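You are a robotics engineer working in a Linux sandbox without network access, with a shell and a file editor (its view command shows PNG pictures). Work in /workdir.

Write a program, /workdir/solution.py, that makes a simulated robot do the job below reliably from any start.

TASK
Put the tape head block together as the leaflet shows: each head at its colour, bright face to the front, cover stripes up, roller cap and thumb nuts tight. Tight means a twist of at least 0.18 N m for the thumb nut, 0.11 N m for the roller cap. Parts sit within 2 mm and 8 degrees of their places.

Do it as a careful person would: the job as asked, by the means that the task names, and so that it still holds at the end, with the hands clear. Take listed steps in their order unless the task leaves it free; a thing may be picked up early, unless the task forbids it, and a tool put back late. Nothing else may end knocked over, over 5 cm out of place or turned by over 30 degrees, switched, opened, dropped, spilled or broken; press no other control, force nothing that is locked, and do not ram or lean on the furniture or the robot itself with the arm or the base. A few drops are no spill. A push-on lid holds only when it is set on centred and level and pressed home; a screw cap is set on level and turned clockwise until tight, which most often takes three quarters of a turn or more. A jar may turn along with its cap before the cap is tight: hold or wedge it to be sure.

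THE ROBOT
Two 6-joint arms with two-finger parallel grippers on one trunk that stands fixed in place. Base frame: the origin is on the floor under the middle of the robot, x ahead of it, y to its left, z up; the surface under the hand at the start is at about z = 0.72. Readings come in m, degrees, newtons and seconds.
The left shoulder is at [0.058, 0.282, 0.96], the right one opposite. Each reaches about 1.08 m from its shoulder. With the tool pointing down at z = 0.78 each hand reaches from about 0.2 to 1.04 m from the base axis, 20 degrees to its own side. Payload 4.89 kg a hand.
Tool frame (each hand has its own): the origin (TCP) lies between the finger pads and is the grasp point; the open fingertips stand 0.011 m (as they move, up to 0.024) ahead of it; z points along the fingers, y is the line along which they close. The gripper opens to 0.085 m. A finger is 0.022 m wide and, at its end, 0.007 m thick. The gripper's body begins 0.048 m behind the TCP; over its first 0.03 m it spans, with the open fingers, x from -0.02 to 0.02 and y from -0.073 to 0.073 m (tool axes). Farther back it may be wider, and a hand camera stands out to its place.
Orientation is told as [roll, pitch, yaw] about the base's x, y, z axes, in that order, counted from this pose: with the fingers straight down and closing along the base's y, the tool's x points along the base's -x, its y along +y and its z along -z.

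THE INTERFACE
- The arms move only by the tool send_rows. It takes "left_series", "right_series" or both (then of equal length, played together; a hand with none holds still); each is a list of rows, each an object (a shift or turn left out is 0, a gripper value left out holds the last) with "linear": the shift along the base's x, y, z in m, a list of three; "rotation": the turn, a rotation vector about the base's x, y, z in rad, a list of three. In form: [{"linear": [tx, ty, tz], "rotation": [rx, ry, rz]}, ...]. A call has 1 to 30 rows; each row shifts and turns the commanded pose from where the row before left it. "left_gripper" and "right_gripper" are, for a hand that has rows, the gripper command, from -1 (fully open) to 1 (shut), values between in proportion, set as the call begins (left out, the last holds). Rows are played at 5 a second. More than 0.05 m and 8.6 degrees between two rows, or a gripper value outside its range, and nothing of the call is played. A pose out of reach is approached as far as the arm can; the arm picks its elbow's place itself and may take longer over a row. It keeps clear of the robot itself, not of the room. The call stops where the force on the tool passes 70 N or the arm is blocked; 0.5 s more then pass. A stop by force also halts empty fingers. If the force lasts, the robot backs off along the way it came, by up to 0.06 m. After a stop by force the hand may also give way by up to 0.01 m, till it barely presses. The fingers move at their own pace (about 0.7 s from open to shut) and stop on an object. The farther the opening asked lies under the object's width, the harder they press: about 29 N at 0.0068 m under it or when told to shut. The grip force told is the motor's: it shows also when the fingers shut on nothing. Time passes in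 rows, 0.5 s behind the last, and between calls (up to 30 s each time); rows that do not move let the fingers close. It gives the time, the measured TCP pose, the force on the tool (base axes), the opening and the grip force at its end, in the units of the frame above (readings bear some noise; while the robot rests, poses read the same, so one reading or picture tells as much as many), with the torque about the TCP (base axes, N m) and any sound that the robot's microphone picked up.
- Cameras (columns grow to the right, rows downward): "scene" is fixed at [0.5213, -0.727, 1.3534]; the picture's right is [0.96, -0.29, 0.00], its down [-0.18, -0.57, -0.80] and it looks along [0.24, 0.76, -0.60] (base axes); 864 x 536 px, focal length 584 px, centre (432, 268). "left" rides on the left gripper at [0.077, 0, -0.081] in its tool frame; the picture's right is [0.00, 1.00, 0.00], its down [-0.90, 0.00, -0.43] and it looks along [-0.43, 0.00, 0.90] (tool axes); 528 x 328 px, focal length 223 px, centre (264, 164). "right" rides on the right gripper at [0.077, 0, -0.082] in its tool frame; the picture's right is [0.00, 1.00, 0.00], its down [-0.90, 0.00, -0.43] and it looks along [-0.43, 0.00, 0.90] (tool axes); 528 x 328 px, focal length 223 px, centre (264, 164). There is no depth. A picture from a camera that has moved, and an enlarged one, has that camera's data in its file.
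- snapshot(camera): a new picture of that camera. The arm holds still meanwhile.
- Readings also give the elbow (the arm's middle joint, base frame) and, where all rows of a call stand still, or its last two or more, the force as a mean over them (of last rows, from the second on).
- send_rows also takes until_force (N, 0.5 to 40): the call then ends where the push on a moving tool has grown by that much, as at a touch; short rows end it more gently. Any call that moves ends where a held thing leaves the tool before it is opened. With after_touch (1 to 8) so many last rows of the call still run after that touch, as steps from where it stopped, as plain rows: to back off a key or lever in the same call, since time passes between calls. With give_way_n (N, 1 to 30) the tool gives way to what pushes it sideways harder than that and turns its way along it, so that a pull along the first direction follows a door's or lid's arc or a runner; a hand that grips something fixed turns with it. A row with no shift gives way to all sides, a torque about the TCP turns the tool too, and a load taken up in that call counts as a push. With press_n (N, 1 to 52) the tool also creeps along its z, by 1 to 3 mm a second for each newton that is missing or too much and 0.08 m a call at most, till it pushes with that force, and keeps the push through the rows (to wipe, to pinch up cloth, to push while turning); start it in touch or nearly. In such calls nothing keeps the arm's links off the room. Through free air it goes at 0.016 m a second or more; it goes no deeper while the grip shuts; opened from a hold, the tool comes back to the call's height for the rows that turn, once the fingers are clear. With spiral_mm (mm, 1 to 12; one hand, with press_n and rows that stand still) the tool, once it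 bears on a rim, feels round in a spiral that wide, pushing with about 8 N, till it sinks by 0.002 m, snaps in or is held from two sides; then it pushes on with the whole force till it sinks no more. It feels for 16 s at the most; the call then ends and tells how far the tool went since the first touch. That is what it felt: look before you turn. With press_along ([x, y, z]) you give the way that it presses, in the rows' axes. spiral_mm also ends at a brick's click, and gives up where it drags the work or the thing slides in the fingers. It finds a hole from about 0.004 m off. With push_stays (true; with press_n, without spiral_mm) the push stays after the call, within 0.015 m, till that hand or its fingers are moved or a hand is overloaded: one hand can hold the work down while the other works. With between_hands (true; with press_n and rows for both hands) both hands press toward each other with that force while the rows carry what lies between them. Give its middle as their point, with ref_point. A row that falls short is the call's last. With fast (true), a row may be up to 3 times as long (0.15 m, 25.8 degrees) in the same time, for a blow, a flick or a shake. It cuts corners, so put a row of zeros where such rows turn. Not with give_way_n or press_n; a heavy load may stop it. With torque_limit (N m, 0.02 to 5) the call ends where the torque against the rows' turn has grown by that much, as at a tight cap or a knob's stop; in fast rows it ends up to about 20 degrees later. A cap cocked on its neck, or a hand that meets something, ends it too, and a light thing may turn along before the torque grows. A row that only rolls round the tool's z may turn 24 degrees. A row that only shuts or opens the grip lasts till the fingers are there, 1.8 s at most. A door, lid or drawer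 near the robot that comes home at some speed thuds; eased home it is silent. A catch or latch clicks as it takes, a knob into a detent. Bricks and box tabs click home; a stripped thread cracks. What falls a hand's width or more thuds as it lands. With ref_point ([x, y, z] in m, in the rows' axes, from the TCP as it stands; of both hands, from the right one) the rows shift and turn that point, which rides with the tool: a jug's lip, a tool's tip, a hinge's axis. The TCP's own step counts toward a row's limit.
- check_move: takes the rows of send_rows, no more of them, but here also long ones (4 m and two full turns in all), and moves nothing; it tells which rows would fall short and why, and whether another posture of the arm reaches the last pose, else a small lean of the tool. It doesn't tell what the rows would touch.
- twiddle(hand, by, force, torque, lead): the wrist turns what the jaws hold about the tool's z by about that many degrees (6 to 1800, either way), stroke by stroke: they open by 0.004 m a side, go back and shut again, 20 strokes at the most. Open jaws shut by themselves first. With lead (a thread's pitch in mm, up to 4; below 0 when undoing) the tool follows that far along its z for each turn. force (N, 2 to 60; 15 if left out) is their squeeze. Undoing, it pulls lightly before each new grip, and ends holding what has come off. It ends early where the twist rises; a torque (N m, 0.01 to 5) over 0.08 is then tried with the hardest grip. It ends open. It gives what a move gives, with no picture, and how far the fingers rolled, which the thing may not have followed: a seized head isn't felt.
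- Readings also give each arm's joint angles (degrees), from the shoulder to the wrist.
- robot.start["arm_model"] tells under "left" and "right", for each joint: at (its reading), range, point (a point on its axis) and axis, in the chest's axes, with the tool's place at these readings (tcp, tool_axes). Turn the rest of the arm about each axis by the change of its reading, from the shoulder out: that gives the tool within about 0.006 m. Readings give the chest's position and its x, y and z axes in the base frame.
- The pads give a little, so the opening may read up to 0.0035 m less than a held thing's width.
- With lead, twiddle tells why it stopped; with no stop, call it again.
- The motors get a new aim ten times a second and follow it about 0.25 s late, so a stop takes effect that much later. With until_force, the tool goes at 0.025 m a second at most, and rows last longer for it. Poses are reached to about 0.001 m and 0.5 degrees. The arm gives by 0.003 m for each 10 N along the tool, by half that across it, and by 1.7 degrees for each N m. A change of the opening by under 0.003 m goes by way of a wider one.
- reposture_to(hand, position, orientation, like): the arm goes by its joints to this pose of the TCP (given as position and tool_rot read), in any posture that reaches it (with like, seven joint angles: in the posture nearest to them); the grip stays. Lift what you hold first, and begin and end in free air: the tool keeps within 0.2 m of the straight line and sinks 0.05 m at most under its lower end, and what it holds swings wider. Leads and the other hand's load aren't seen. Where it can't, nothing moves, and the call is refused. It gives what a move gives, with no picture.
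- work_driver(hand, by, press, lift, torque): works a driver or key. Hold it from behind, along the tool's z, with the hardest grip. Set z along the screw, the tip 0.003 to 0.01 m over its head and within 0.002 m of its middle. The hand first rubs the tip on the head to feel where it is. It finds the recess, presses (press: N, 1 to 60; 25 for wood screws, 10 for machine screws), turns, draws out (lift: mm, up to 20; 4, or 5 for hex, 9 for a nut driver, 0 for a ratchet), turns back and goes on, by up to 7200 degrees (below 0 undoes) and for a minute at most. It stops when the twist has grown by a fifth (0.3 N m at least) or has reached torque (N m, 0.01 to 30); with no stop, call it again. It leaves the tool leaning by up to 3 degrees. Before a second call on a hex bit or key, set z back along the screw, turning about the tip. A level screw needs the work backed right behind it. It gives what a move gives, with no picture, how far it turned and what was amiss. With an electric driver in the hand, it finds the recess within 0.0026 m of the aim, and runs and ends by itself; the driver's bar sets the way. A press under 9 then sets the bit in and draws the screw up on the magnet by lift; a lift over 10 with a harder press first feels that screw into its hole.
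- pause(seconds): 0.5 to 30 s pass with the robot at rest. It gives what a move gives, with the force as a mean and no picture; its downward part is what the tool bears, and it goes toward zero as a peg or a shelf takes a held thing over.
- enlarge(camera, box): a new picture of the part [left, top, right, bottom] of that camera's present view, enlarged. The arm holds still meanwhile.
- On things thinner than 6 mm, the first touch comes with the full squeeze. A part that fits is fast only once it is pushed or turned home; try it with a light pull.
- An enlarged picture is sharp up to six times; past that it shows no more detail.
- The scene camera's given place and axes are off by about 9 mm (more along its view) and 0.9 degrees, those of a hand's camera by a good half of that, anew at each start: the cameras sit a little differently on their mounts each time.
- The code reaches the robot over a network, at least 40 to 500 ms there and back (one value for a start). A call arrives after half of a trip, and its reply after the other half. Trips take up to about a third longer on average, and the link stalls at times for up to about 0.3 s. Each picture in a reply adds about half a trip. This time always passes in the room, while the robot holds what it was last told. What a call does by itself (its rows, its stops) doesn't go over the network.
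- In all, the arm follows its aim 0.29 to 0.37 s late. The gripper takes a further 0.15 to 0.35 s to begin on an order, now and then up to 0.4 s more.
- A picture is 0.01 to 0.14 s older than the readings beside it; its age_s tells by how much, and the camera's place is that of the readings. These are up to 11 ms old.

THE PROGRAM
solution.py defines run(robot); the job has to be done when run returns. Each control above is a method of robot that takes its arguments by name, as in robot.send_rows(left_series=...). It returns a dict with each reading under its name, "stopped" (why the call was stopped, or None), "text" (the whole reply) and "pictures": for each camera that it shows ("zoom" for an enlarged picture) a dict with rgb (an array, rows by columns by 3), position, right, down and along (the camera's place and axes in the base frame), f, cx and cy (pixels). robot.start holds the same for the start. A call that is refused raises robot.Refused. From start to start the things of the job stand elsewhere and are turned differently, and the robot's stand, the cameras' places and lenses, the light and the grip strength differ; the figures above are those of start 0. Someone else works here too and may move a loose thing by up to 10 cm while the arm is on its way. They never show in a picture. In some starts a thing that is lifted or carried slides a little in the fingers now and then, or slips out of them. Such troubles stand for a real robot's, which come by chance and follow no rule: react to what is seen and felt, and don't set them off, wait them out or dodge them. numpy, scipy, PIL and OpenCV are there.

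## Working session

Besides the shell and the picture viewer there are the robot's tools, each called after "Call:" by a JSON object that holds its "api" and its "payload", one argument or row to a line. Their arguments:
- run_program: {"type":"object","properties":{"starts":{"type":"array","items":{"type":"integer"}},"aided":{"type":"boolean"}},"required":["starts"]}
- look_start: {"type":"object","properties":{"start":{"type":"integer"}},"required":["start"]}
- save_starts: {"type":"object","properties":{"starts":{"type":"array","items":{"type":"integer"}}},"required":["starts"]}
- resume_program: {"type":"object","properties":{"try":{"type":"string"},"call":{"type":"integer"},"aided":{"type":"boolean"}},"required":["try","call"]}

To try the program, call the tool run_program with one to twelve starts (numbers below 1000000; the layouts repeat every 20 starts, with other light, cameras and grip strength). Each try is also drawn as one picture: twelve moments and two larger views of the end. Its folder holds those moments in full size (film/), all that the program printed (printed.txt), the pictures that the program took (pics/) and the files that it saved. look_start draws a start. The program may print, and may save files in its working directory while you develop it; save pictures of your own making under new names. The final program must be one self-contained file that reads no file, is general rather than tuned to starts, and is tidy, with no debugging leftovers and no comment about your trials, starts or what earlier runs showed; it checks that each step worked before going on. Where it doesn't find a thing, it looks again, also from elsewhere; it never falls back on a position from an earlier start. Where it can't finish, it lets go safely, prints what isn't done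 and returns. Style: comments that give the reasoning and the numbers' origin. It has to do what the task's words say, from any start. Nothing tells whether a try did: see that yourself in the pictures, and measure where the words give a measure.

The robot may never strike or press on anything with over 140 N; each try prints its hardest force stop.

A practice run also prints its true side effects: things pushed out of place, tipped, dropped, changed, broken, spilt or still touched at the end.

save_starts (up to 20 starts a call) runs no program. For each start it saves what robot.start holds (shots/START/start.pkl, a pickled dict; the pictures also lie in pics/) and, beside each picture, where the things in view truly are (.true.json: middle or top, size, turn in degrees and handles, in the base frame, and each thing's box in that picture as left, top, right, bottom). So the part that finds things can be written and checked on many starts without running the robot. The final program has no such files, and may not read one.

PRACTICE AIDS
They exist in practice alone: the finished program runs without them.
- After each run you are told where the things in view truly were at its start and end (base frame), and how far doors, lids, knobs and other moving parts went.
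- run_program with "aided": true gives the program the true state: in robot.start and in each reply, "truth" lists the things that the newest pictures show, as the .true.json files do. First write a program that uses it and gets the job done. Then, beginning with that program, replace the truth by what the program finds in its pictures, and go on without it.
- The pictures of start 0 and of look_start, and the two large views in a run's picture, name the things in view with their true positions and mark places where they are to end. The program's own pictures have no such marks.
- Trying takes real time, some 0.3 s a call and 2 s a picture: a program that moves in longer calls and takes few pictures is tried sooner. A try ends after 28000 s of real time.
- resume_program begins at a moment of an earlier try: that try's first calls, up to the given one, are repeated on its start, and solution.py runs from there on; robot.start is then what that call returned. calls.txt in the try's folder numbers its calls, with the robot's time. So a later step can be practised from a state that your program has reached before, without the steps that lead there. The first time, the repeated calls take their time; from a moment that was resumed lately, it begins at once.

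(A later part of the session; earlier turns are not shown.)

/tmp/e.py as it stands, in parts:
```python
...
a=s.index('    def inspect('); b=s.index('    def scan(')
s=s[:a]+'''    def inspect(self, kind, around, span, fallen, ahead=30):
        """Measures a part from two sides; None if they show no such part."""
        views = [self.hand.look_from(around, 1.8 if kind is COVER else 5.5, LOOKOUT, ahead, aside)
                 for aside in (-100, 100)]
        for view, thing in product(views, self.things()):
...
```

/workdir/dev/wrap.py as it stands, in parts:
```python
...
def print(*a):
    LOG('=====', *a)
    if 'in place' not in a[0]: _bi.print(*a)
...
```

Call:
{"api": "run_program", "payload": {
  "starts": [600,601,602,603,604,605,606,607,608,609,610,611]
}}

```text
start 600: the program ran to its end; ended at 1878 s after 822 calls; force stops 0; side effects: none; picture: runs/018_start600/film.png
truly, at the start (base frame, m): head plate middle [0.742, 0.045, 0.758], turned 13.0 degrees; erase head middle [0.802, 0.275, 0.743], turned -93.0 degrees; record head middle [0.81, 0.415, 0.743], turned -93.0 degrees; playback head middle [0.806, 0.345, 0.743], turned -93.0 degrees; guide roller middle [0.735, 0.419, 0.741], turned -93.0 degrees; spacer pillar middle [0.765, -0.118, 0.736], turned 37.0 degrees; guide roller middle [0.731, 0.354, 0.741], turned -93.0 degrees; spacer pillar middle [0.933, -0.148, 0.736], turned -91.0 degrees; pinch roller middle [0.727, 0.281, 0.739], turned -93.0 degrees; head cover middle [0.833, -0.296, 0.744], turned -105.0 degrees; thumb nut middle [0.721, -0.206, 0.737], turned 135.0 degrees; thumb nut middle [0.716, -0.296, 0.737], turned -105.0 degrees; roller cap middle [0.756, -0.348, 0.737], turned -105.0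 degrees; head parts board middle [0.779, -0.282, 0.731], turned -105.0 degrees; head parts board middle [0.766, 0.347, 0.725], turned -93.0 degrees
truly, at the end (base frame, m): head plate middle [0.742, 0.044, 0.758], turned 12.0 degrees; erase head middle [0.693, 0.052, 0.761], turned 12.0 degrees; record head middle [0.737, 0.061, 0.761], turned 12.0 degrees; playback head middle [0.783, 0.07, 0.761], turned 12.0 degrees; guide roller middle [0.871, 0.049, 0.762], turned -124.0 degrees; spacer pillar middle [0.652, 0.043, 0.764], turned 51.0 degrees; guide roller middle [0.621, -0.005, 0.762], turned -104.0 degrees; pinch roller middle [0.808, 0.014, 0.76], turned -154.0 degrees; head cover middle [0.738, 0.06, 0.782], turned -168.0 degrees; thumb nut middle [0.652, 0.043, 0.792], turned 145.0 degrees; thumb nut middle [0.824, 0.08, 0.792], turned -20.0 degrees; roller cap middle [0.807, 0.014, 0.777], turned -82.0 degrees; head parts board middle [0.766, 0.347, 0.725], turned -93.0 degrees
erase head: in place
record head: in place
playback head: in place
guide roller: in place
guide roller: in place
pinch roller: in place
roller cap: in place and tight
spacer pillar: in place
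spacer pillar: the part has shifted in the fingers
spacer pillar: the part has slipped out of the fingers
spacer pillar: the part has slipped out of the fingers
spacer pillar: in place
head cover: in place
thumb nut: in place and tight
thumb nut: the part has slipped out of the fingers
thumb nut: in place and tight
The tape head block is complete.

start 601: the program ran to its end; ended at 1153 s after 403 calls; force stops 0; side effects: none; picture: runs/018_start601/film.png
truly, at the start (base frame, m): head plate middle [0.715, 0.004, 0.758], turned -92.0 degrees; erase head middle [0.714, 0.211, 0.743], turned -4.0 degrees; record head middle [0.715, 0.349, 0.743], turned -64.0 degrees; playback head middle [0.722, 0.298, 0.743], turned -95.0 degrees; guide roller middle [0.653, 0.374, 0.741], turned -95.0 degrees; spacer pillar middle [0.58, -0.119, 0.736], turned -72.0 degrees; guide roller middle [0.648, 0.31, 0.741], turned -95.0 degrees; spacer pillar middle [0.79, -0.301, 0.736], turned 140.0 degrees; pinch roller middle [0.639, 0.223, 0.739], turned 31.0 degrees; head cover middle [0.723, -0.333, 0.744], turned -90.0 degrees; thumb nut middle [0.593, -0.309, 0.737], turned -26.0 degrees; thumb nut middle [0.609, -0.363, 0.737], turned -90.0 degrees; roller cap middle [0.662, -0.383, 0.737], turned 28.0 degrees; head parts board middle [0.667, -0.333, 0.731], turned -90.0 degrees; head parts board middle [0.682, 0.302, 0.725], turned -95.0 degrees; yellow jack plug middle [0.808, 0.34, 0.727], turned -180.0 degrees
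truly, at the end (base frame, m): head plate middle [0.715, 0.004, 0.758], turned -92.0 degrees; erase head middle [0.734, 0.049, 0.761], turned -92.0 degrees; record head middle [0.733, 0.004, 0.761], turned -91.0 degrees; playback head middle [0.732, -0.043, 0.761], turned -91.0 degrees; guide roller middle [0.69, -0.124, 0.762], turned -125.0 degrees; guide roller middle [0.696, 0.132, 0.762], turned -110.0 degrees; spacer pillar middle [0.731, -0.084, 0.764], turned 154.0 degrees; pinch roller middle [0.67, -0.053, 0.76], turned 2.0 degrees; head cover middle [0.733, 0.004, 0.782], turned 89.0 degrees; thumb nut middle [0.735, 0.091, 0.792], turned -13.0 degrees; thumb nut middle [0.731, -0.085, 0.792], turned -80.0 degrees; head parts board middle [0.667, -0.333, 0.731], turned -90.0 degrees; head parts board middle [0.682, 0.302, 0.725], turned -95.0 degrees; yellow session lead middle [0.825, 0.475, 0.723]
erase head: in place
record head: in place
playback head: in place
guide roller: in place
guide roller: in place
pinch roller: in place
roller cap: in place and tight
spacer pillar: in place
spacer pillar: in place
head cover: in place
thumb nut: in place and tight
thumb nut: in place and tight
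The tape head block is complete.

start 602: the program ran to its end; ended at 1136 s after 415 calls; force stops 0; side effects: none; picture: runs/018_start602/film.png
truly, at the start (base frame, m): head plate middle [0.689, 0.131, 0.758], turned -90.0 degrees; erase head middle [0.804, 0.395, 0.743], turned 100.0 degrees; record head middle [0.821, 0.523, 0.743], turned -91.0 degrees; playback head middle [0.82, 0.453, 0.743], turned -91.0 degrees; guide roller middle [0.745, 0.524, 0.741], turned -91.0 degrees; spacer pillar middle [0.78, -0.313, 0.736], turned -116.0 degrees; guide roller middle [0.745, 0.459, 0.741], turned -91.0 degrees; spacer pillar middle [0.916, -0.056, 0.736], turned -55.0 degrees; pinch roller middle [0.744, 0.386, 0.739], turned -91.0 degrees; head cover middle [0.827, -0.166, 0.744], turned -92.0 degrees; thumb nut middle [0.696, -0.128, 0.737], turned -128.0 degrees; thumb nut middle [0.697, -0.208, 0.737], turned 74.0 degrees; roller cap middle [0.764, -0.233, 0.737], turned -92.0 degrees; head parts board middle [0.771, -0.164, 0.731], turned -92.0 degrees; head parts board middle [0.78, 0.453, 0.725], turned -91.0 degrees
truly, at the end (base frame, m): head plate middle [0.689, 0.131, 0.758], turned -90.0 degrees; erase head middle [0.707, 0.176, 0.761], turned -90.0 degrees; record head middle [0.707, 0.131, 0.761], turned -90.0 degrees; playback head middle [0.708, 0.085, 0.761], turned -90.0 degrees; guide roller middle [0.667, 0.003, 0.762], turned -120.0 degrees; guide roller middle [0.666, 0.259, 0.762], turned -105.0 degrees; spacer pillar middle [0.707, 0.219, 0.764], turned -42.0 degrees; pinch roller middle [0.646, 0.072, 0.76], turned -120.0 degrees; head cover middle [0.707, 0.13, 0.782], turned -90.0 degrees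; thumb nut middle [0.707, 0.219, 0.792], turned -130.0 degrees; thumb nut middle [0.707, 0.043, 0.792], turned 57.0 degrees; roller cap middle [0.646, 0.073, 0.777], turned -52.0 degrees; head parts board middle [0.78, 0.453, 0.725], turned -91.0 degrees
erase head: in place
record head: in place
playback head: the part is no longer where it was
playback head: in place
guide roller: in place
guide roller: in place
pinch roller: in place
roller cap: in place and tight
spacer pillar: in place
spacer pillar: in place
head cover: in place
thumb nut: in place and tight
thumb nut: in place and tight
The tape head block is complete.

start 603: the program ran to its end; ended at 1229 s after 478 calls; force stops 0; side effects: none; picture: runs/018_start603/film.png
truly, at the start (base frame, m): head plate middle [0.754, 0.109, 0.758], turned 15.0 degrees; erase head middle [0.828, 0.27, 0.743], turned -90.0 degrees; record head middle [0.828, 0.41, 0.743], turned -90.0 degrees; playback head middle [0.828, 0.34, 0.743], turned -90.0 degrees; guide roller middle [0.753, 0.41, 0.741], turned -90.0 degrees; spacer pillar middle [0.875, -0.07, 0.736], turned -84.0 degrees; guide roller middle [0.753, 0.345, 0.741], turned -90.0 degrees; spacer pillar middle [0.897, -0.356, 0.736], turned 135.0 degrees; pinch roller middle [0.753, 0.272, 0.739], turned -90.0 degrees; head cover middle [0.844, -0.26, 0.744], turned -90.0 degrees; thumb nut middle [0.741, -0.22, 0.737], turned -139.0 degrees; thumb nut middle [0.73, -0.29, 0.737], turned -90.0 degrees; roller cap middle [0.792, -0.32, 0.737], turned 65.0 degrees; head parts board middle [0.788, -0.26, 0.731], turned -90.0 degrees; head parts board middle [0.788, 0.34, 0.725], turned -90.0 degrees
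truly, at the end (base frame, m): head plate middle [0.754, 0.109, 0.758], turned 15.0 degrees; erase head middle [0.705, 0.115, 0.761], turned 14.0 degrees; record head middle [0.749, 0.126, 0.761], turned 15.0 degrees; playback head middle [0.794, 0.138, 0.761], turned 15.0 degrees; guide roller middle [0.883, 0.121, 0.762], turned -121.0 degrees; spacer pillar middle [0.664, 0.104, 0.764], turned -70.0 degrees; guide roller middle [0.635, 0.055, 0.762], turned -89.0 degrees; spacer pillar middle [0.834, 0.15, 0.764], turned 179.0 degrees; pinch roller middle [0.821, 0.082, 0.76], turned -150.0 degrees; head cover middle [0.749, 0.126, 0.782], turned -165.0 degrees; thumb nut middle [0.664, 0.104, 0.792], turned -125.0 degrees; thumb nut middle [0.834, 0.149, 0.792], turned -68.0 degrees; roller cap middle [0.821, 0.082, 0.777], turned 105.0 degrees
erase head: in place
record head: the part is no longer where it was
record head: in place
playback head: in place
guide roller: in place
guide roller: in place
pinch roller: in place
roller cap: in place and tight
spacer pillar: in place
spacer pillar: in place
head cover: in place
thumb nut: in place and tight
thumb nut: in place and tight
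The tape head block is complete.

start 604: the program ran to its end; ended at 1170 s after 421 calls; force stops 0; side effects: none; picture: runs/018_start604/film.png
truly, at the start (base frame, m): head plate middle [0.769, 0.084, 0.758], turned 140.0 degrees; erase head middle [0.866, 0.339, 0.743], turned -89.0 degrees; record head middle [0.864, 0.479, 0.743], turned -89.0 degrees; playback head middle [0.865, 0.409, 0.743], turned -89.0 degrees; guide roller middle [0.799, 0.465, 0.741], turned -123.0 degrees; spacer pillar middle [0.945, -0.196, 0.736], turned -133.0 degrees; guide roller middle [0.79, 0.413, 0.741], turned -89.0 degrees; spacer pillar middle [0.724, -0.316, 0.736], turned 65.0 degrees; pinch roller middle [0.791, 0.34, 0.739], turned -89.0 degrees; head cover middle [0.894, -0.21, 0.744], turned -90.0 degrees; thumb nut middle [0.786, -0.184, 0.737], turned -47.0 degrees; thumb nut middle [0.78, -0.24, 0.737], turned -90.0 degrees; roller cap middle [0.833, -0.28, 0.737], turned -90.0 degrees; head parts board middle [0.825, 0.409, 0.725], turned -89.0 degrees; head parts board middle [0.838, -0.21, 0.731], turned -90.0 degrees
truly, at the end (base frame, m): head plate middle [0.767, 0.083, 0.758], turned 141.0 degrees; erase head middle [0.791, 0.04, 0.761], turned 140.0 degrees; record head middle [0.756, 0.069, 0.761], turned 140.0 degrees; playback head middle [0.72, 0.099, 0.761], turned 140.0 degrees; guide roller middle [0.683, 0.181, 0.762], turned -166.0 degrees; spacer pillar middle [0.824, 0.013, 0.764], turned -131.0 degrees; guide roller middle [0.88, 0.019, 0.762], turned -118.0 degrees; spacer pillar middle [0.688, 0.125, 0.764], turned 101.0 degrees; pinch roller middle [0.75, 0.153, 0.76], turned -59.0 degrees;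 head cover middle [0.755, 0.07, 0.782], turned 140.0 degrees; thumb nut middle [0.824, 0.014, 0.792], turned -59.0 degrees; thumb nut middle [0.688, 0.125, 0.792], turned -73.0 degrees; roller cap middle [0.75, 0.153, 0.777], turned -67.0 degrees
erase head: in place
record head: in place
playback head: in place
guide roller: in place
guide roller: in place
pinch roller: in place
roller cap: in place and tight
spacer pillar: in place
spacer pillar: in place
head cover: in place
thumb nut: in place and tight
thumb nut: in place and tight
The tape head block is complete.

start 605: the program ran to its end; ended at 1204 s after 480 calls; force stops 0; side effects: none; picture: runs/018_start605/film.png
truly, at the start (base frame, m): head plate middle [0.766, -0.113, 0.758], turned 11.0 degrees; erase head middle [0.91, 0.163, 0.743], turned -96.0 degrees; record head middle [0.91, 0.306, 0.743], turned 85.0 degrees; playback head middle [0.909, 0.246, 0.743], turned 176.0 degrees; guide roller middle [0.864, 0.323, 0.741], turned -161.0 degrees; spacer pillar middle [1.008, -0.413, 0.736], turned -147.0 degrees; guide roller middle [0.843, 0.246, 0.741], turned -96.0 degrees; spacer pillar middle [0.841, -0.504, 0.728], turned -3.0 degrees; pinch roller middle [0.836, 0.173, 0.739], turned -96.0 degrees; head cover middle [0.924, -0.363, 0.744], turned -90.0 degrees; thumb nut middle [0.811, -0.303, 0.737], turned 150.0 degrees; thumb nut middle [0.814, -0.409, 0.737], turned -94.0 degrees; roller cap middle [0.863, -0.433, 0.737], turned -90.0 degrees; head parts board middle [0.868, -0.363, 0.731], turned -90.0 degrees; head parts board middle [0.877, 0.237, 0.725], turned -96.0 degrees
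truly, at the end (base frame, m): head plate middle [0.766, -0.112, 0.758], turned 11.0 degrees; erase head middle [0.717, -0.103, 0.761], turned 11.0 degrees; record head middle [0.763, -0.095, 0.761], turned 11.0 degrees; playback head middle [0.808, -0.086, 0.761], turned 11.0 degrees; guide roller middle [0.896, -0.11, 0.762], turned 169.0 degrees; spacer pillar middle [0.849, -0.078, 0.764], turned -128.0 degrees; guide roller middle [0.644, -0.158, 0.762], turned -89.0 degrees; spacer pillar middle [0.677, -0.111, 0.764], turned 178.0 degrees; pinch roller middle [0.831, -0.144, 0.76], turned -137.0 degrees; head cover middle [0.762, -0.095, 0.782], turned 11.0 degrees; thumb nut middle [0.676, -0.111, 0.792], turned 134.0 degrees; thumb nut middle [0.849, -0.078, 0.792], turned -95.0 degrees; roller cap middle [0.831, -0.144, 0.777], turned -56.0 degrees
erase head: in place
record head: the part is no longer where it was
record head: in place
playback head: in place
guide roller: in place
guide roller: in place
pinch roller: in place
roller cap: in place and tight
spacer pillar: in place
spacer pillar: in place
head cover: in place
thumb nut: in place and tight
thumb nut: in place and tight
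The tape head block is complete.

start 606: the program ran to its end; ended at 1338 s after 462 calls; force stops 0; side effects: none; picture: runs/018_start606/film.png
truly, at the start (base frame, m): head plate middle [0.727, 0.041, 0.758], turned 173.0 degrees; erase head middle [0.754, 0.203, 0.743], turned -54.0 degrees; record head middle [0.755, 0.339, 0.743], turned -118.0 degrees; playback head middle [0.771, 0.287, 0.743], turned -94.0 degrees; guide roller middle [0.7, 0.362, 0.741], turned -94.0 degrees; spacer pillar middle [0.629, -0.1, 0.736], turned 61.0 degrees; guide roller middle [0.696, 0.297, 0.741], turned -94.0 degrees; spacer pillar middle [0.645, -0.431, 0.736], turned -60.0 degrees; pinch roller middle [0.691, 0.224, 0.739], turned -94.0 degrees; head cover middle [0.794, -0.31, 0.744], turned -90.0 degrees; thumb nut middle [0.661, -0.265, 0.737], turned 74.0 degrees; thumb nut middle [0.68, -0.34, 0.737], turned -90.0 degrees; roller cap middle [0.733, -0.38, 0.737], turned -90.0 degrees; head parts board middle [0.731, 0.29, 0.725], turned -94.0 degrees; head parts board middle [0.738, -0.31, 0.731], turned -90.0 degrees; yellow jack plug middle [0.858, 0.339, 0.727], turned 180.0 degrees
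truly, at the end (base frame, m): head plate middle [0.727, 0.04, 0.758], turned 173.0 degrees; erase head middle [0.77, 0.017, 0.761], turned 173.0 degrees; record head middle [0.724, 0.023, 0.761], turned 172.0 degrees; playback head middle [0.678, 0.028, 0.761], turned 173.0 degrees; guide roller middle [0.602, 0.077, 0.762], turned -108.0 degrees; spacer pillar middle [0.812, 0.012, 0.764], turned 60.0 degrees; guide roller middle [0.856, 0.047, 0.762], turned -109.0 degrees; pinch roller middle [0.675, 0.09, 0.76], turned -170.0 degrees; head cover middle [0.724, 0.023, 0.782], turned -7.0 degrees; thumb nut middle [0.812, 0.012, 0.792], turned 59.0 degrees; thumb nut middle [0.637, 0.033, 0.792], turned -91.0 degrees; roller cap middle [0.674, 0.09, 0.777], turned -42.0 degrees; head parts board middle [0.738, -0.31, 0.731], turned -90.0 degrees; head parts board middle [0.731, 0.29, 0.725], turned -94.0 degrees
erase head: the part is no longer where it was
erase head: in place
record head: in place
playback head: in place
guide roller: in place
guide roller: in place
pinch roller: in place
roller cap: in place and tight
spacer pillar: in place
spacer pillar: the part has shifted in the fingers
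spacer pillar: in place
head cover: the part has shifted in the fingers
head cover: in place
thumb nut: in place and tight
thumb nut: in place and tight
The tape head block is complete.

start 607: the program ran to its end; ended at 1232 s after 455 calls; force stops 0; side effects: none; picture: runs/018_start607/film.png
truly, at the start (base frame, m): head plate middle [0.721, 0.076, 0.758], turned -177.0 degrees; erase head middle [0.785, 0.235, 0.743], turned -86.0 degrees; record head middle [0.775, 0.375, 0.743], turned -86.0 degrees; playback head middle [0.768, 0.306, 0.743], turned 142.0 degrees; guide roller middle [0.7, 0.369, 0.741], turned -86.0 degrees; spacer pillar middle [0.602, -0.063, 0.736], turned 60.0 degrees; guide roller middle [0.705, 0.304, 0.741], turned -86.0 degrees; spacer pillar middle [0.702, -0.239, 0.746], turned -99.0 degrees; pinch roller middle [0.71, 0.232, 0.739], turned -86.0 degrees; head cover middle [0.771, -0.326, 0.744], turned -91.0 degrees; thumb nut middle [0.658, -0.283, 0.737], turned -91.0 degrees; thumb nut middle [0.657, -0.353, 0.737], turned -91.0 degrees; roller cap middle [0.693, -0.393, 0.737], turned -94.0 degrees; head parts board middle [0.715, -0.325, 0.731], turned -91.0 degrees; head parts board middle [0.74, 0.302, 0.725], turned -86.0 degrees; teal band t-shirt middle [1.024, -0.41, 0.755], its own corners (two of the hem, then the upper outer ends) [[0.943, -0.405, 0.722], [1.019, -0.387, 0.721], [1.04, -0.508, 0.721], [0.963, -0.337, 0.723]], the middle of its top edge [1.116, -0.463, 0.722], 17% lying open
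truly, at the end (base frame, m): head plate middle [0.72, 0.076, 0.758], turned -177.0 degrees; erase head middle [0.767, 0.061, 0.761], turned -177.0 degrees; record head middle [0.721, 0.059, 0.761], turned -177.0 degrees; playback head middle [0.676, 0.056, 0.761], turned -177.0 degrees; guide roller middle [0.592, 0.09, 0.762], turned -142.0 degrees; spacer pillar middle [0.809, 0.064, 0.764], turned 75.0 degrees; guide roller middle [0.847, 0.105, 0.762], turned -78.0 degrees; spacer pillar middle [0.634, 0.053, 0.764], turned -75.0 degrees; pinch roller middle [0.66, 0.115, 0.76], turned -145.0 degrees; head cover middle [0.721, 0.059, 0.782], turned 3.0 degrees; thumb nut middle [0.809, 0.063, 0.792], turned -83.0 degrees; thumb nut middle [0.634, 0.053, 0.792], turned -102.0 degrees; roller cap middle [0.66, 0.116, 0.777], turned -39.0 degrees; head parts board middle [0.715, -0.325, 0.731], turned -91.0 degrees; head parts board middle [0.74, 0.302, 0.725], turned -86.0 degrees
erase head: in place
record head: in place
playback head: in place
guide roller: in place
guide roller: the part has slipped out of the fingers
guide roller: in place
pinch roller: in place
roller cap: in place and tight
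spacer pillar: in place
spacer pillar: in place
head cover: in place
thumb nut: in place and tight
thumb nut: in place and tight
The tape head block is complete.

start 608: the program ran to its end; ended at 1158 s after 492 calls; force stops 0; side effects: none; picture: runs/018_start608/film.png
truly, at the start (base frame, m): head plate middle [0.758, -0.04, 0.758], turned -139.0 degrees; erase head middle [0.926, 0.172, 0.743], turned -163.0 degrees; record head middle [0.897, 0.324, 0.743], turned -136.0 degrees; playback head middle [0.92, 0.258, 0.743], turned -85.0 degrees; guide roller middle [0.84, 0.322, 0.741], turned -85.0 degrees; spacer pillar middle [0.99, -0.038, 0.736], turned -143.0 degrees; guide roller middle [0.845, 0.257, 0.741], turned -85.0 degrees; spacer pillar middle [0.81, -0.473, 0.736], turned -60.0 degrees; pinch roller middle [0.851, 0.185, 0.739], turned -85.0 degrees; head cover middle [0.929, -0.357, 0.744], turned -94.0 degrees; thumb nut middle [0.819, -0.308, 0.737], turned -94.0 degrees; thumb nut middle [0.813, -0.378, 0.737], turned -94.0 degrees; roller cap middle [0.861, -0.412, 0.737], turned -99.0 degrees; head parts board middle [0.88, 0.255, 0.725], turned -85.0 degrees
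truly, at the end (base frame, m): head plate middle [0.757, -0.04, 0.758], turned -139.0 degrees; erase head middle [0.803, -0.024, 0.761], turned -139.0 degrees; record head middle [0.769, -0.054, 0.761], turned -140.0 degrees; playback head middle [0.734, -0.084, 0.761], turned -139.0 degrees; guide roller middle [0.645, -0.107, 0.762], turned -115.0 degrees; guide roller middle [0.84, 0.06, 0.762], turned -129.0 degrees; spacer pillar middle [0.702, -0.111, 0.764], turned -26.0 degrees; pinch roller middle [0.685, -0.045, 0.76], turned -116.0 degrees; head cover middle [0.768, -0.053, 0.782], turned 41.0 degrees; thumb nut middle [0.836, 0.004, 0.792], turned -116.0 degrees; thumb nut middle [0.702, -0.111, 0.792], turned -105.0 degrees; roller cap middle [0.685, -0.045, 0.777], turned -75.0 degrees
erase head: in place
record head: in place
playback head: in place
guide roller: in place
guide roller: in place
pinch roller: in place
roller cap: in place and tight
spacer pillar: in place
spacer pillar: in place
head cover: in place
thumb nut: in place and tight
thumb nut: in place and tight
The tape head block is complete.

start 609: the program ran to its end; ended at 1101 s after 405 calls; force stops 0; side effects: none; picture: runs/018_start609/film.png
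truly, at the start (base frame, m): head plate middle [0.777, 0.087, 0.758], turned -156.0 degrees; erase head middle [0.798, 0.312, 0.743], turned -103.0 degrees; record head middle [0.83, 0.449, 0.743], turned -103.0 degrees; playback head middle [0.814, 0.381, 0.743], turned -103.0 degrees; guide roller middle [0.757, 0.466, 0.741], turned -103.0 degrees; spacer pillar middle [0.671, -0.111, 0.736], turned 32.0 degrees; guide roller middle [0.746, 0.417, 0.741], turned 65.0 degrees; spacer pillar middle [0.803, -0.378, 0.736], turned 95.0 degrees; pinch roller middle [0.712, 0.351, 0.739], turned 134.0 degrees; head cover middle [0.844, -0.21, 0.744], turned -90.0 degrees; thumb nut middle [0.73, -0.17, 0.737], turned -90.0 degrees; thumb nut middle [0.73, -0.24, 0.737], turned -90.0 degrees; roller cap middle [0.775, -0.279, 0.737], turned 77.0 degrees; head parts board middle [0.788, -0.21, 0.731], turned -90.0 degrees; head parts board middle [0.775, 0.39, 0.725], turned -103.0 degrees
truly, at the end (base frame, m): head plate middle [0.777, 0.087, 0.758], turned -156.0 degrees; erase head middle [0.826, 0.089, 0.761], turned -156.0 degrees; record head middle [0.785, 0.07, 0.761], turned -156.0 degrees; playback head middle [0.743, 0.051, 0.761], turned -156.0 degrees; guide roller middle [0.651, 0.055, 0.762], turned -133.0 degrees; spacer pillar middle [0.864, 0.107, 0.764], turned 46.0 degrees; guide roller middle [0.884, 0.159, 0.762], turned 64.0 degrees; spacer pillar middle [0.703, 0.034, 0.764], turned 125.0 degrees; pinch roller middle [0.706, 0.102, 0.76], turned 89.0 degrees; head cover middle [0.784, 0.071, 0.782], turned -156.0 degrees; thumb nut middle [0.864, 0.107, 0.792], turned -105.0 degrees; thumb nut middle [0.704, 0.034, 0.792], turned -84.0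 degrees; roller cap middle [0.706, 0.102, 0.777], turned 115.0 degrees; head parts board middle [0.775, 0.39, 0.725], turned -103.0 degrees
erase head: in place
record head: in place
playback head: in place
guide roller: in place
guide roller: in place
pinch roller: in place
roller cap: in place and tight
spacer pillar: in place
spacer pillar: in place
head cover: in place
thumb nut: in place and tight
thumb nut: in place and tight
The tape head block is complete.

start 610: the program ran to its end; ended at 1940 s after 870 calls; force stops 0; side effects: none; picture: runs/018_start610/film.png
truly, at the start (base frame, m): head plate middle [0.752, 0.078, 0.758], turned -20.0 degrees; erase head middle [0.809, 0.288, 0.743], turned -97.0 degrees; record head middle [0.827, 0.427, 0.743], turned -97.0 degrees; playback head middle [0.818, 0.358, 0.743], turned -97.0 degrees; guide roller middle [0.747, 0.417, 0.741], turned -70.0 degrees; spacer pillar middle [0.944, -0.032, 0.736], turned 73.0 degrees; guide roller middle [0.744, 0.372, 0.741], turned -97.0 degrees; spacer pillar middle [0.639, -0.195, 0.736], turned -164.0 degrees; pinch roller middle [0.733, 0.283, 0.739], turned -128.0 degrees; head cover middle [0.835, -0.256, 0.744], turned -101.0 degrees; thumb nut middle [0.731, -0.194, 0.737], turned -101.0 degrees; thumb nut middle [0.717, -0.263, 0.737], turned -101.0 degrees; roller cap middle [0.761, -0.312, 0.737], turned -101.0 degrees; head parts board middle [0.78, -0.245, 0.731], turned -101.0 degrees; head parts board middle [0.778, 0.363, 0.725], turned -97.0 degrees; yellow jack plug middle [0.908, 0.389, 0.727], turned 180.0 degrees
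truly, at the end (base frame, m): head plate middle [0.752, 0.078, 0.758], turned -20.0 degrees; erase head middle [0.714, 0.111, 0.761], turned -19.0 degrees; record head middle [0.758, 0.095, 0.761], turned -20.0 degrees; playback head middle [0.801, 0.079, 0.761], turned -20.0 degrees; guide roller middle [0.864, 0.014, 0.762], turned -99.0 degrees; spacer pillar middle [0.675, 0.125, 0.764], turned 94.0 degrees; guide roller middle [0.623, 0.101, 0.762], turned -150.0 degrees; spacer pillar middle [0.84, 0.066, 0.764], turned -134.0 degrees; pinch roller middle [0.792, 0.019, 0.76], turned -85.0 degrees; head cover middle [0.757, 0.095, 0.782], turned 160.0 degrees; thumb nut middle [0.675, 0.125, 0.792], turned -25.0 degrees; thumb nut middle [0.84, 0.065, 0.792], turned -88.0 degrees; roller cap middle [0.792, 0.018, 0.777], turned -87.0 degrees; head parts board middle [0.778, 0.363, 0.725], turned -97.0 degrees
erase head: in place
record head: in place
playback head: in place
guide roller: the part has shifted in the fingers
guide roller: the part has shifted in the fingers
guide roller: in place
guide roller: in place
pinch roller: in place
roller cap: in place and tight
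spacer pillar: in place
spacer pillar: in place
head cover: the part has slipped out of the fingers
head cover: in place
thumb nut: the part has slipped out of the fingers
thumb nut: in place and tight
thumb nut: in place and tight
The tape head block is complete.

start 611: the program ran to its end; ended at 1385 s after 450 calls; force stops 0; side effects: none; picture: runs/018_start611/film.png
truly, at the start (base frame, m): head plate middle [0.759, -0.126, 0.758], turned -178.0 degrees; erase head middle [0.817, 0.196, 0.743], turned -92.0 degrees; record head middle [0.823, 0.336, 0.743], turned -92.0 degrees; playback head middle [0.827, 0.254, 0.743], turned 50.0 degrees; guide roller middle [0.748, 0.339, 0.741], turned -92.0 degrees; spacer pillar middle [0.658, -0.322, 0.736], turned -29.0 degrees; guide roller middle [0.745, 0.274, 0.741], turned -92.0 degrees; spacer pillar middle [0.702, -0.255, 0.746], turned 124.0 degrees; pinch roller middle [0.748, 0.186, 0.739], turned -147.0 degrees; head cover middle [0.834, -0.368, 0.744], turned -93.0 degrees; thumb nut middle [0.724, -0.34, 0.737], turned 169.0 degrees; thumb nut middle [0.718, -0.392, 0.737], turned -93.0 degrees; roller cap middle [0.769, -0.434, 0.737], turned -93.0 degrees; head parts board middle [0.778, -0.365, 0.731], turned -93.0 degrees; head parts board middle [0.78, 0.268, 0.725], turned -92.0 degrees; yellow jack plug middle [0.908, 0.29, 0.727], turned -180.0 degrees
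truly, at the end (base frame, m): head plate middle [0.758, -0.126, 0.758], turned -178.0 degrees; erase head middle [0.805, -0.142, 0.761], turned -178.0 degrees; record head middle [0.759, -0.144, 0.761], turned -178.0 degrees; playback head middle [0.713, -0.145, 0.761], turned -178.0 degrees; guide roller middle [0.63, -0.108, 0.762], turned -117.0 degrees; spacer pillar middle [0.671, -0.147, 0.764], turned -14.0 degrees; guide roller middle [0.886, -0.1, 0.762], turned -148.0 degrees; pinch roller middle [0.699, -0.085, 0.76], turned 167.0 degrees; head cover middle [0.759, -0.144, 0.782], turned 2.0 degrees; thumb nut middle [0.847, -0.141, 0.792], turned 150.0 degrees; thumb nut middle [0.671, -0.147, 0.792], turned -110.0 degrees; roller cap middle [0.699, -0.085, 0.777], turned -26.0 degrees; head parts board middle [0.778, -0.365, 0.731], turned -93.0 degrees
erase head: in place
record head: in place
playback head: in place
guide roller: in place
guide roller: in place
pinch roller: in place
roller cap: the fingers closed to 0 mm instead of 26
roller cap: in place and tight
spacer pillar: in place
spacer pillar: in place
head cover: the part has shifted in the fingers
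head cover: in place
thumb nut: in place and tight
thumb nut: in place and tight
The tape head block is complete.
```

```bash
cd /workdir; ls runs/018_start601 runs/018_start601/film; ls runs/018_start601/pics | tail -4; grep -n twiddle runs/018_start601/calls.txt | cut -c1-300; cat runs/018_start601/printed.txt | tail -3
```

```text
runs/018_start601:
calls.txt
film
film.png
pics
printed.txt
solution.py

runs/018_start601/film:
00_0s.png
01_42s.png
02_74s.png
03_112s.png
04_161s.png
05_227s.png
06_287s.png
07_397s.png
08_617s.png
09_877s.png
10_1028s.png
11_1153s.png
452_zoom.json
452_zoom.png
455_zoom.json
455_zoom.png
276:276 538.4 s twiddle
277:277 584.8 s twiddle
368:368 814.4 s twiddle
369:369 876.8 s twiddle
370:370 912.2 s twiddle
371:371 925.9 s twiddle
393:393 1027.6 s twiddle
394:394 1089.9 s twiddle
395:395 1124.5 s twiddle
396:396 1138.3 s twiddle
thumb nut: in place and tight
thumb nut: in place and tight
The tape head block is complete.
```

View /workdir/runs/018_start601/film.png

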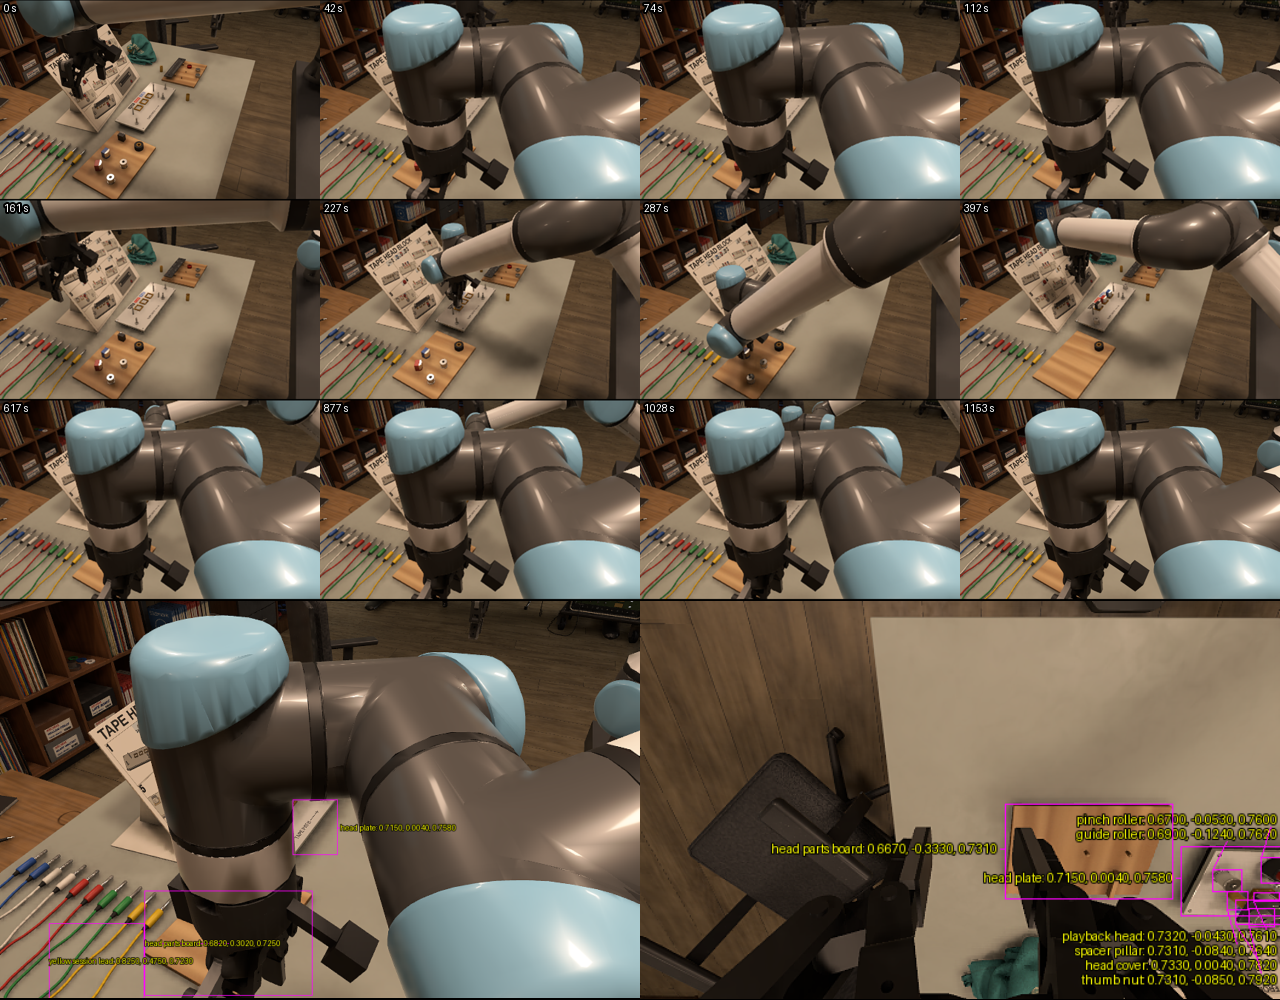

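```bash
cd /workdir && cat > dev/last.py <<'E'
import cv2,glob,numpy as np,sys,os
ims=[]
for d in sorted(glob.glob(f'/workdir/runs/{sys.argv[1]}_*')):
    f=sorted(glob.glob(d+'/pics/*_zoom.png'),key=lambda p:int(os.path.basename(p).split('_')[0]))
    im=cv2.imread(f[-1]); cv2.putText(im,d[-3:]+' '+os.path.basename(f[-1]),(5,20),0,0.6,(0,255,255),2); ims.append(cv2.resize(im,(528,328)))
ims+=[ims[0]*0]*(-len(ims)%3)
cv2.imwrite('/tmp/a.png',np.vstack([np.hstack(ims[i:i+3]) for i in range(0,len(ims),3)]))
E
python3 dev/last.py 018
```

```text
(no output)
```

View /tmp/a.png

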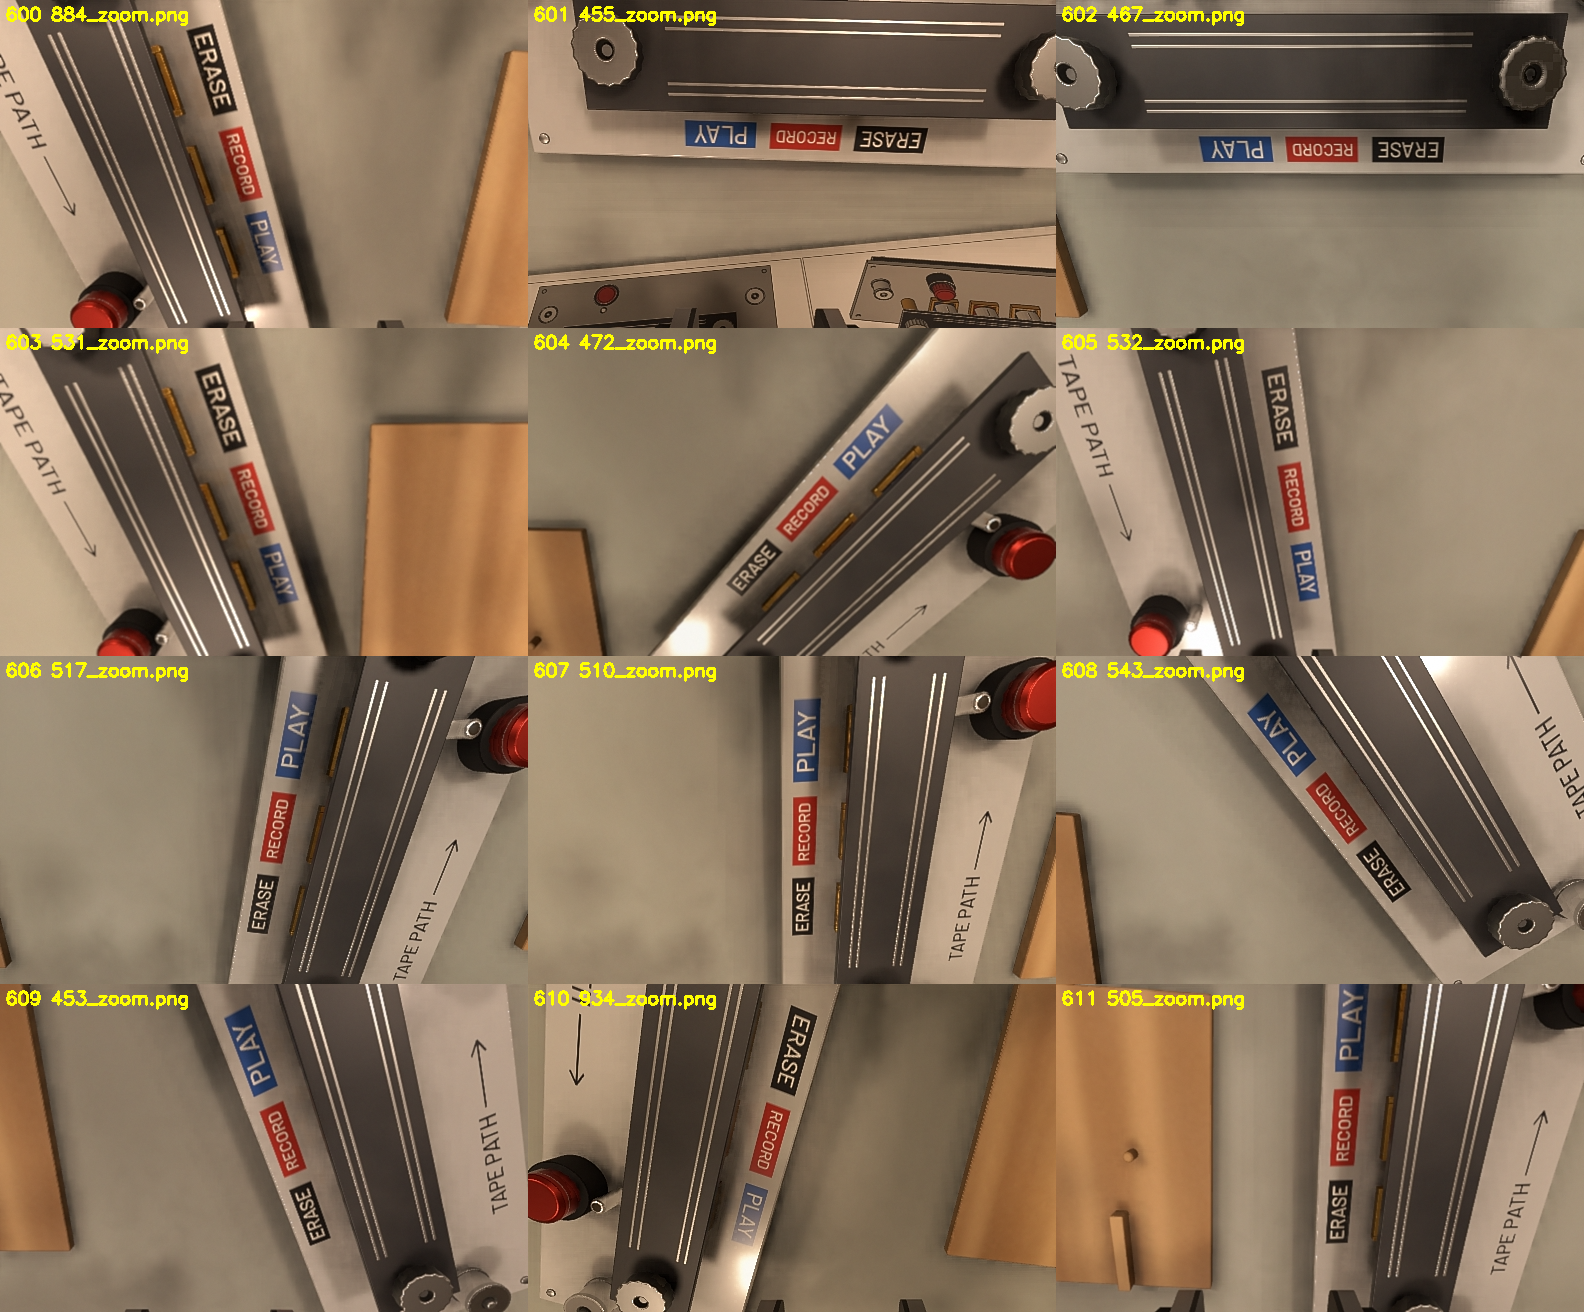

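```bash
cd /workdir && cat > dev/ends.py <<'E'
import numpy as np,sys
S=dict(E=[(-46,18)],R=[(0,18)],P=[(46,18)],G=[(-128,-22),(128,-22)],S=[(-88,18),(88,18)],W=[(58,-42.7)],C=[(0,18)],N=[(-88,18),(88,18)],K=[(58,-42.7)])
for l in sys.stdin:
    n,pl,*ps=l.split(); x,y,a=map(float,pl.split(',')); r=np.radians(a); R=np.array([[np.cos(r),-np.sin(r)],[np.sin(r),np.cos(r)]])
    d=[];t=[]
    for p in ps:
        v=list(map(float,p[1:].split(','))); q=(np.array(v[:2])-[x,y])@R
        d.append((min(np.linalg.norm(q-s) for s in S[p[0]]),p[0]))
        if len(v)>2: per=180 if p[0]=='C' else 360; t.append(abs((v[2]-a+per/2)%per-per/2))
    print(n,len(ps),'worst %.1f mm %s'%max(d),'worst turn',max(t))
E
python3 dev/ends.py <<'E'
600 742,44,12 E693,52,12 R737,61,12 P783,70,12 G871,49 S652,43 G621,-5 W808,14 C738,60,-168 N652,43 N824,80 K807,14
601 715,4,-92 E734,49,-92 R733,4,-91 P732,-43,-91 G690,-124 G696,132 S731,-84 W670,-53 C733,4,89 N735,91 N731,-85
602 689,131,-90 E707,176,-90 R707,131,-90 P708,85,-90 G667,3 G666,259 S707,219 W646,72 C707,130,-90 N707,219 N707,43 K646,73
603 754,109,15 E705,115,14 R749,126,15 P794,138,15 G883,121 S664,104 G635,55 S834,150 W821,82 C749,126,-165 N664,104 N834,149 K821,82
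604 767,83,141 E791,40,140 R756,69,140 P720,99,140 G683,181 S824,13 G880,19 S688,125 W750,153 C755,70,140 N824,14 N688,125 K750,153
605 766,-112,11 E717,-103,11 R763,-95,11 P808,-86,11 G896,-110 S849,-78 G644,-158 S677,-111 W831,-144 C762,-95,11 N676,-111 N849,-78 K831,-144
606 727,40,173 E770,17,173 R724,23,172 P678,28,173 G602,77 S812,12 G856,47 W675,90 C724,23,-7 N812,12 N637,33 K674,90
607 720,76,-177 E767,61,-177 R721,59,-177 P676,56,-177 G592,90 S809,64 G847,105 S634,53 W660,115 C721,59,3 N809,63 N634,53 K660,116
608 757,-40,-139 E803,-24,-139 R769,-54,-140 P734,-84,-139 G645,-107 G840,60 S702,-111 W685,-45 C768,-53,41 N836,4 N702,-111 K685,-45
609 777,87,-156 E826,89,-156 R785,70,-156 P743,51,-156 G651,55 S864,107 G884,159 S703,34 W706,102 C784,71,-156 N864,107 N704,34 K706,102
610 752,78,-20 E714,111,-19 R758,95,-20 P801,79,-20 G864,14 S675,125 G623,101 S840,66 W792,19 C757,95,160 N675,125 N840,65 K792,18
611 758,-126,-178 E805,-142,-178 R759,-144,-178 P713,-145,-178 G630,-108 S671,-147 G886,-100 W699,-85 C759,-144,2 N847,-141 N671,-147 K699,-85
E
sed -n 270,290p runs/018_start601/calls.txt; ls runs/018_start601/pics | grep png | tr '\n' ' ' | cut -c1-3000 | grep -o '3[0-2][0-9]_[a-z]*.png' | tr '\n' ' '
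```

```text
600 11 worst 1.6 mm C worst turn 0.0
601 10 worst 1.7 mm G worst turn 1.0
602 11 worst 1.0 mm W worst turn 0.0
603 12 worst 1.1 mm G worst turn 1.0
604 12 worst 1.7 mm G worst turn 1.0
605 12 worst 1.2 mm W worst turn 0.0
606 11 worst 1.2 mm R worst turn 1.0
607 12 worst 1.6 mm G worst turn 0.0
608 11 worst 1.0 mm G worst turn 1.0
609 12 worst 1.2 mm S worst turn 0.0
610 12 worst 1.5 mm S worst turn 1.0
611 11 worst 1.0 mm G worst turn 0.0
270 464.6 s send_rows
271 466.1 s send_rows
272 467.6 s send_rows
273 469.0 s send_rows
274 470.6 s send_rows
275 472.5 s send_rows
276 538.4 s twiddle
277 584.8 s twiddle
278 587.6 s send_rows
279 587.9 s enlarge
280 590.7 s send_rows
281 591.0 s enlarge
282 594.0 s send_rows
283 594.3 s enlarge
284 598.2 s send_rows
285 598.4 s enlarge
286 601.2 s send_rows
287 602.7 s send_rows
288 603.0 s enlarge
289 604.5 s send_rows
290 607.6 s send_rows
304_zoom.png 307_zoom.png 309_zoom.png 322_zoom.png 324_zoom.png 326_zoom.png 328_zoom.png 
```

```bash
cd /workdir && python3 -c "
import cv2,numpy as np
cv2.imwrite('/tmp/a.png',np.hstack([cv2.imread(f'runs/018_start601/pics/{i}_zoom.png') for i in (322,324)]))"
```

```text
(no output)
```

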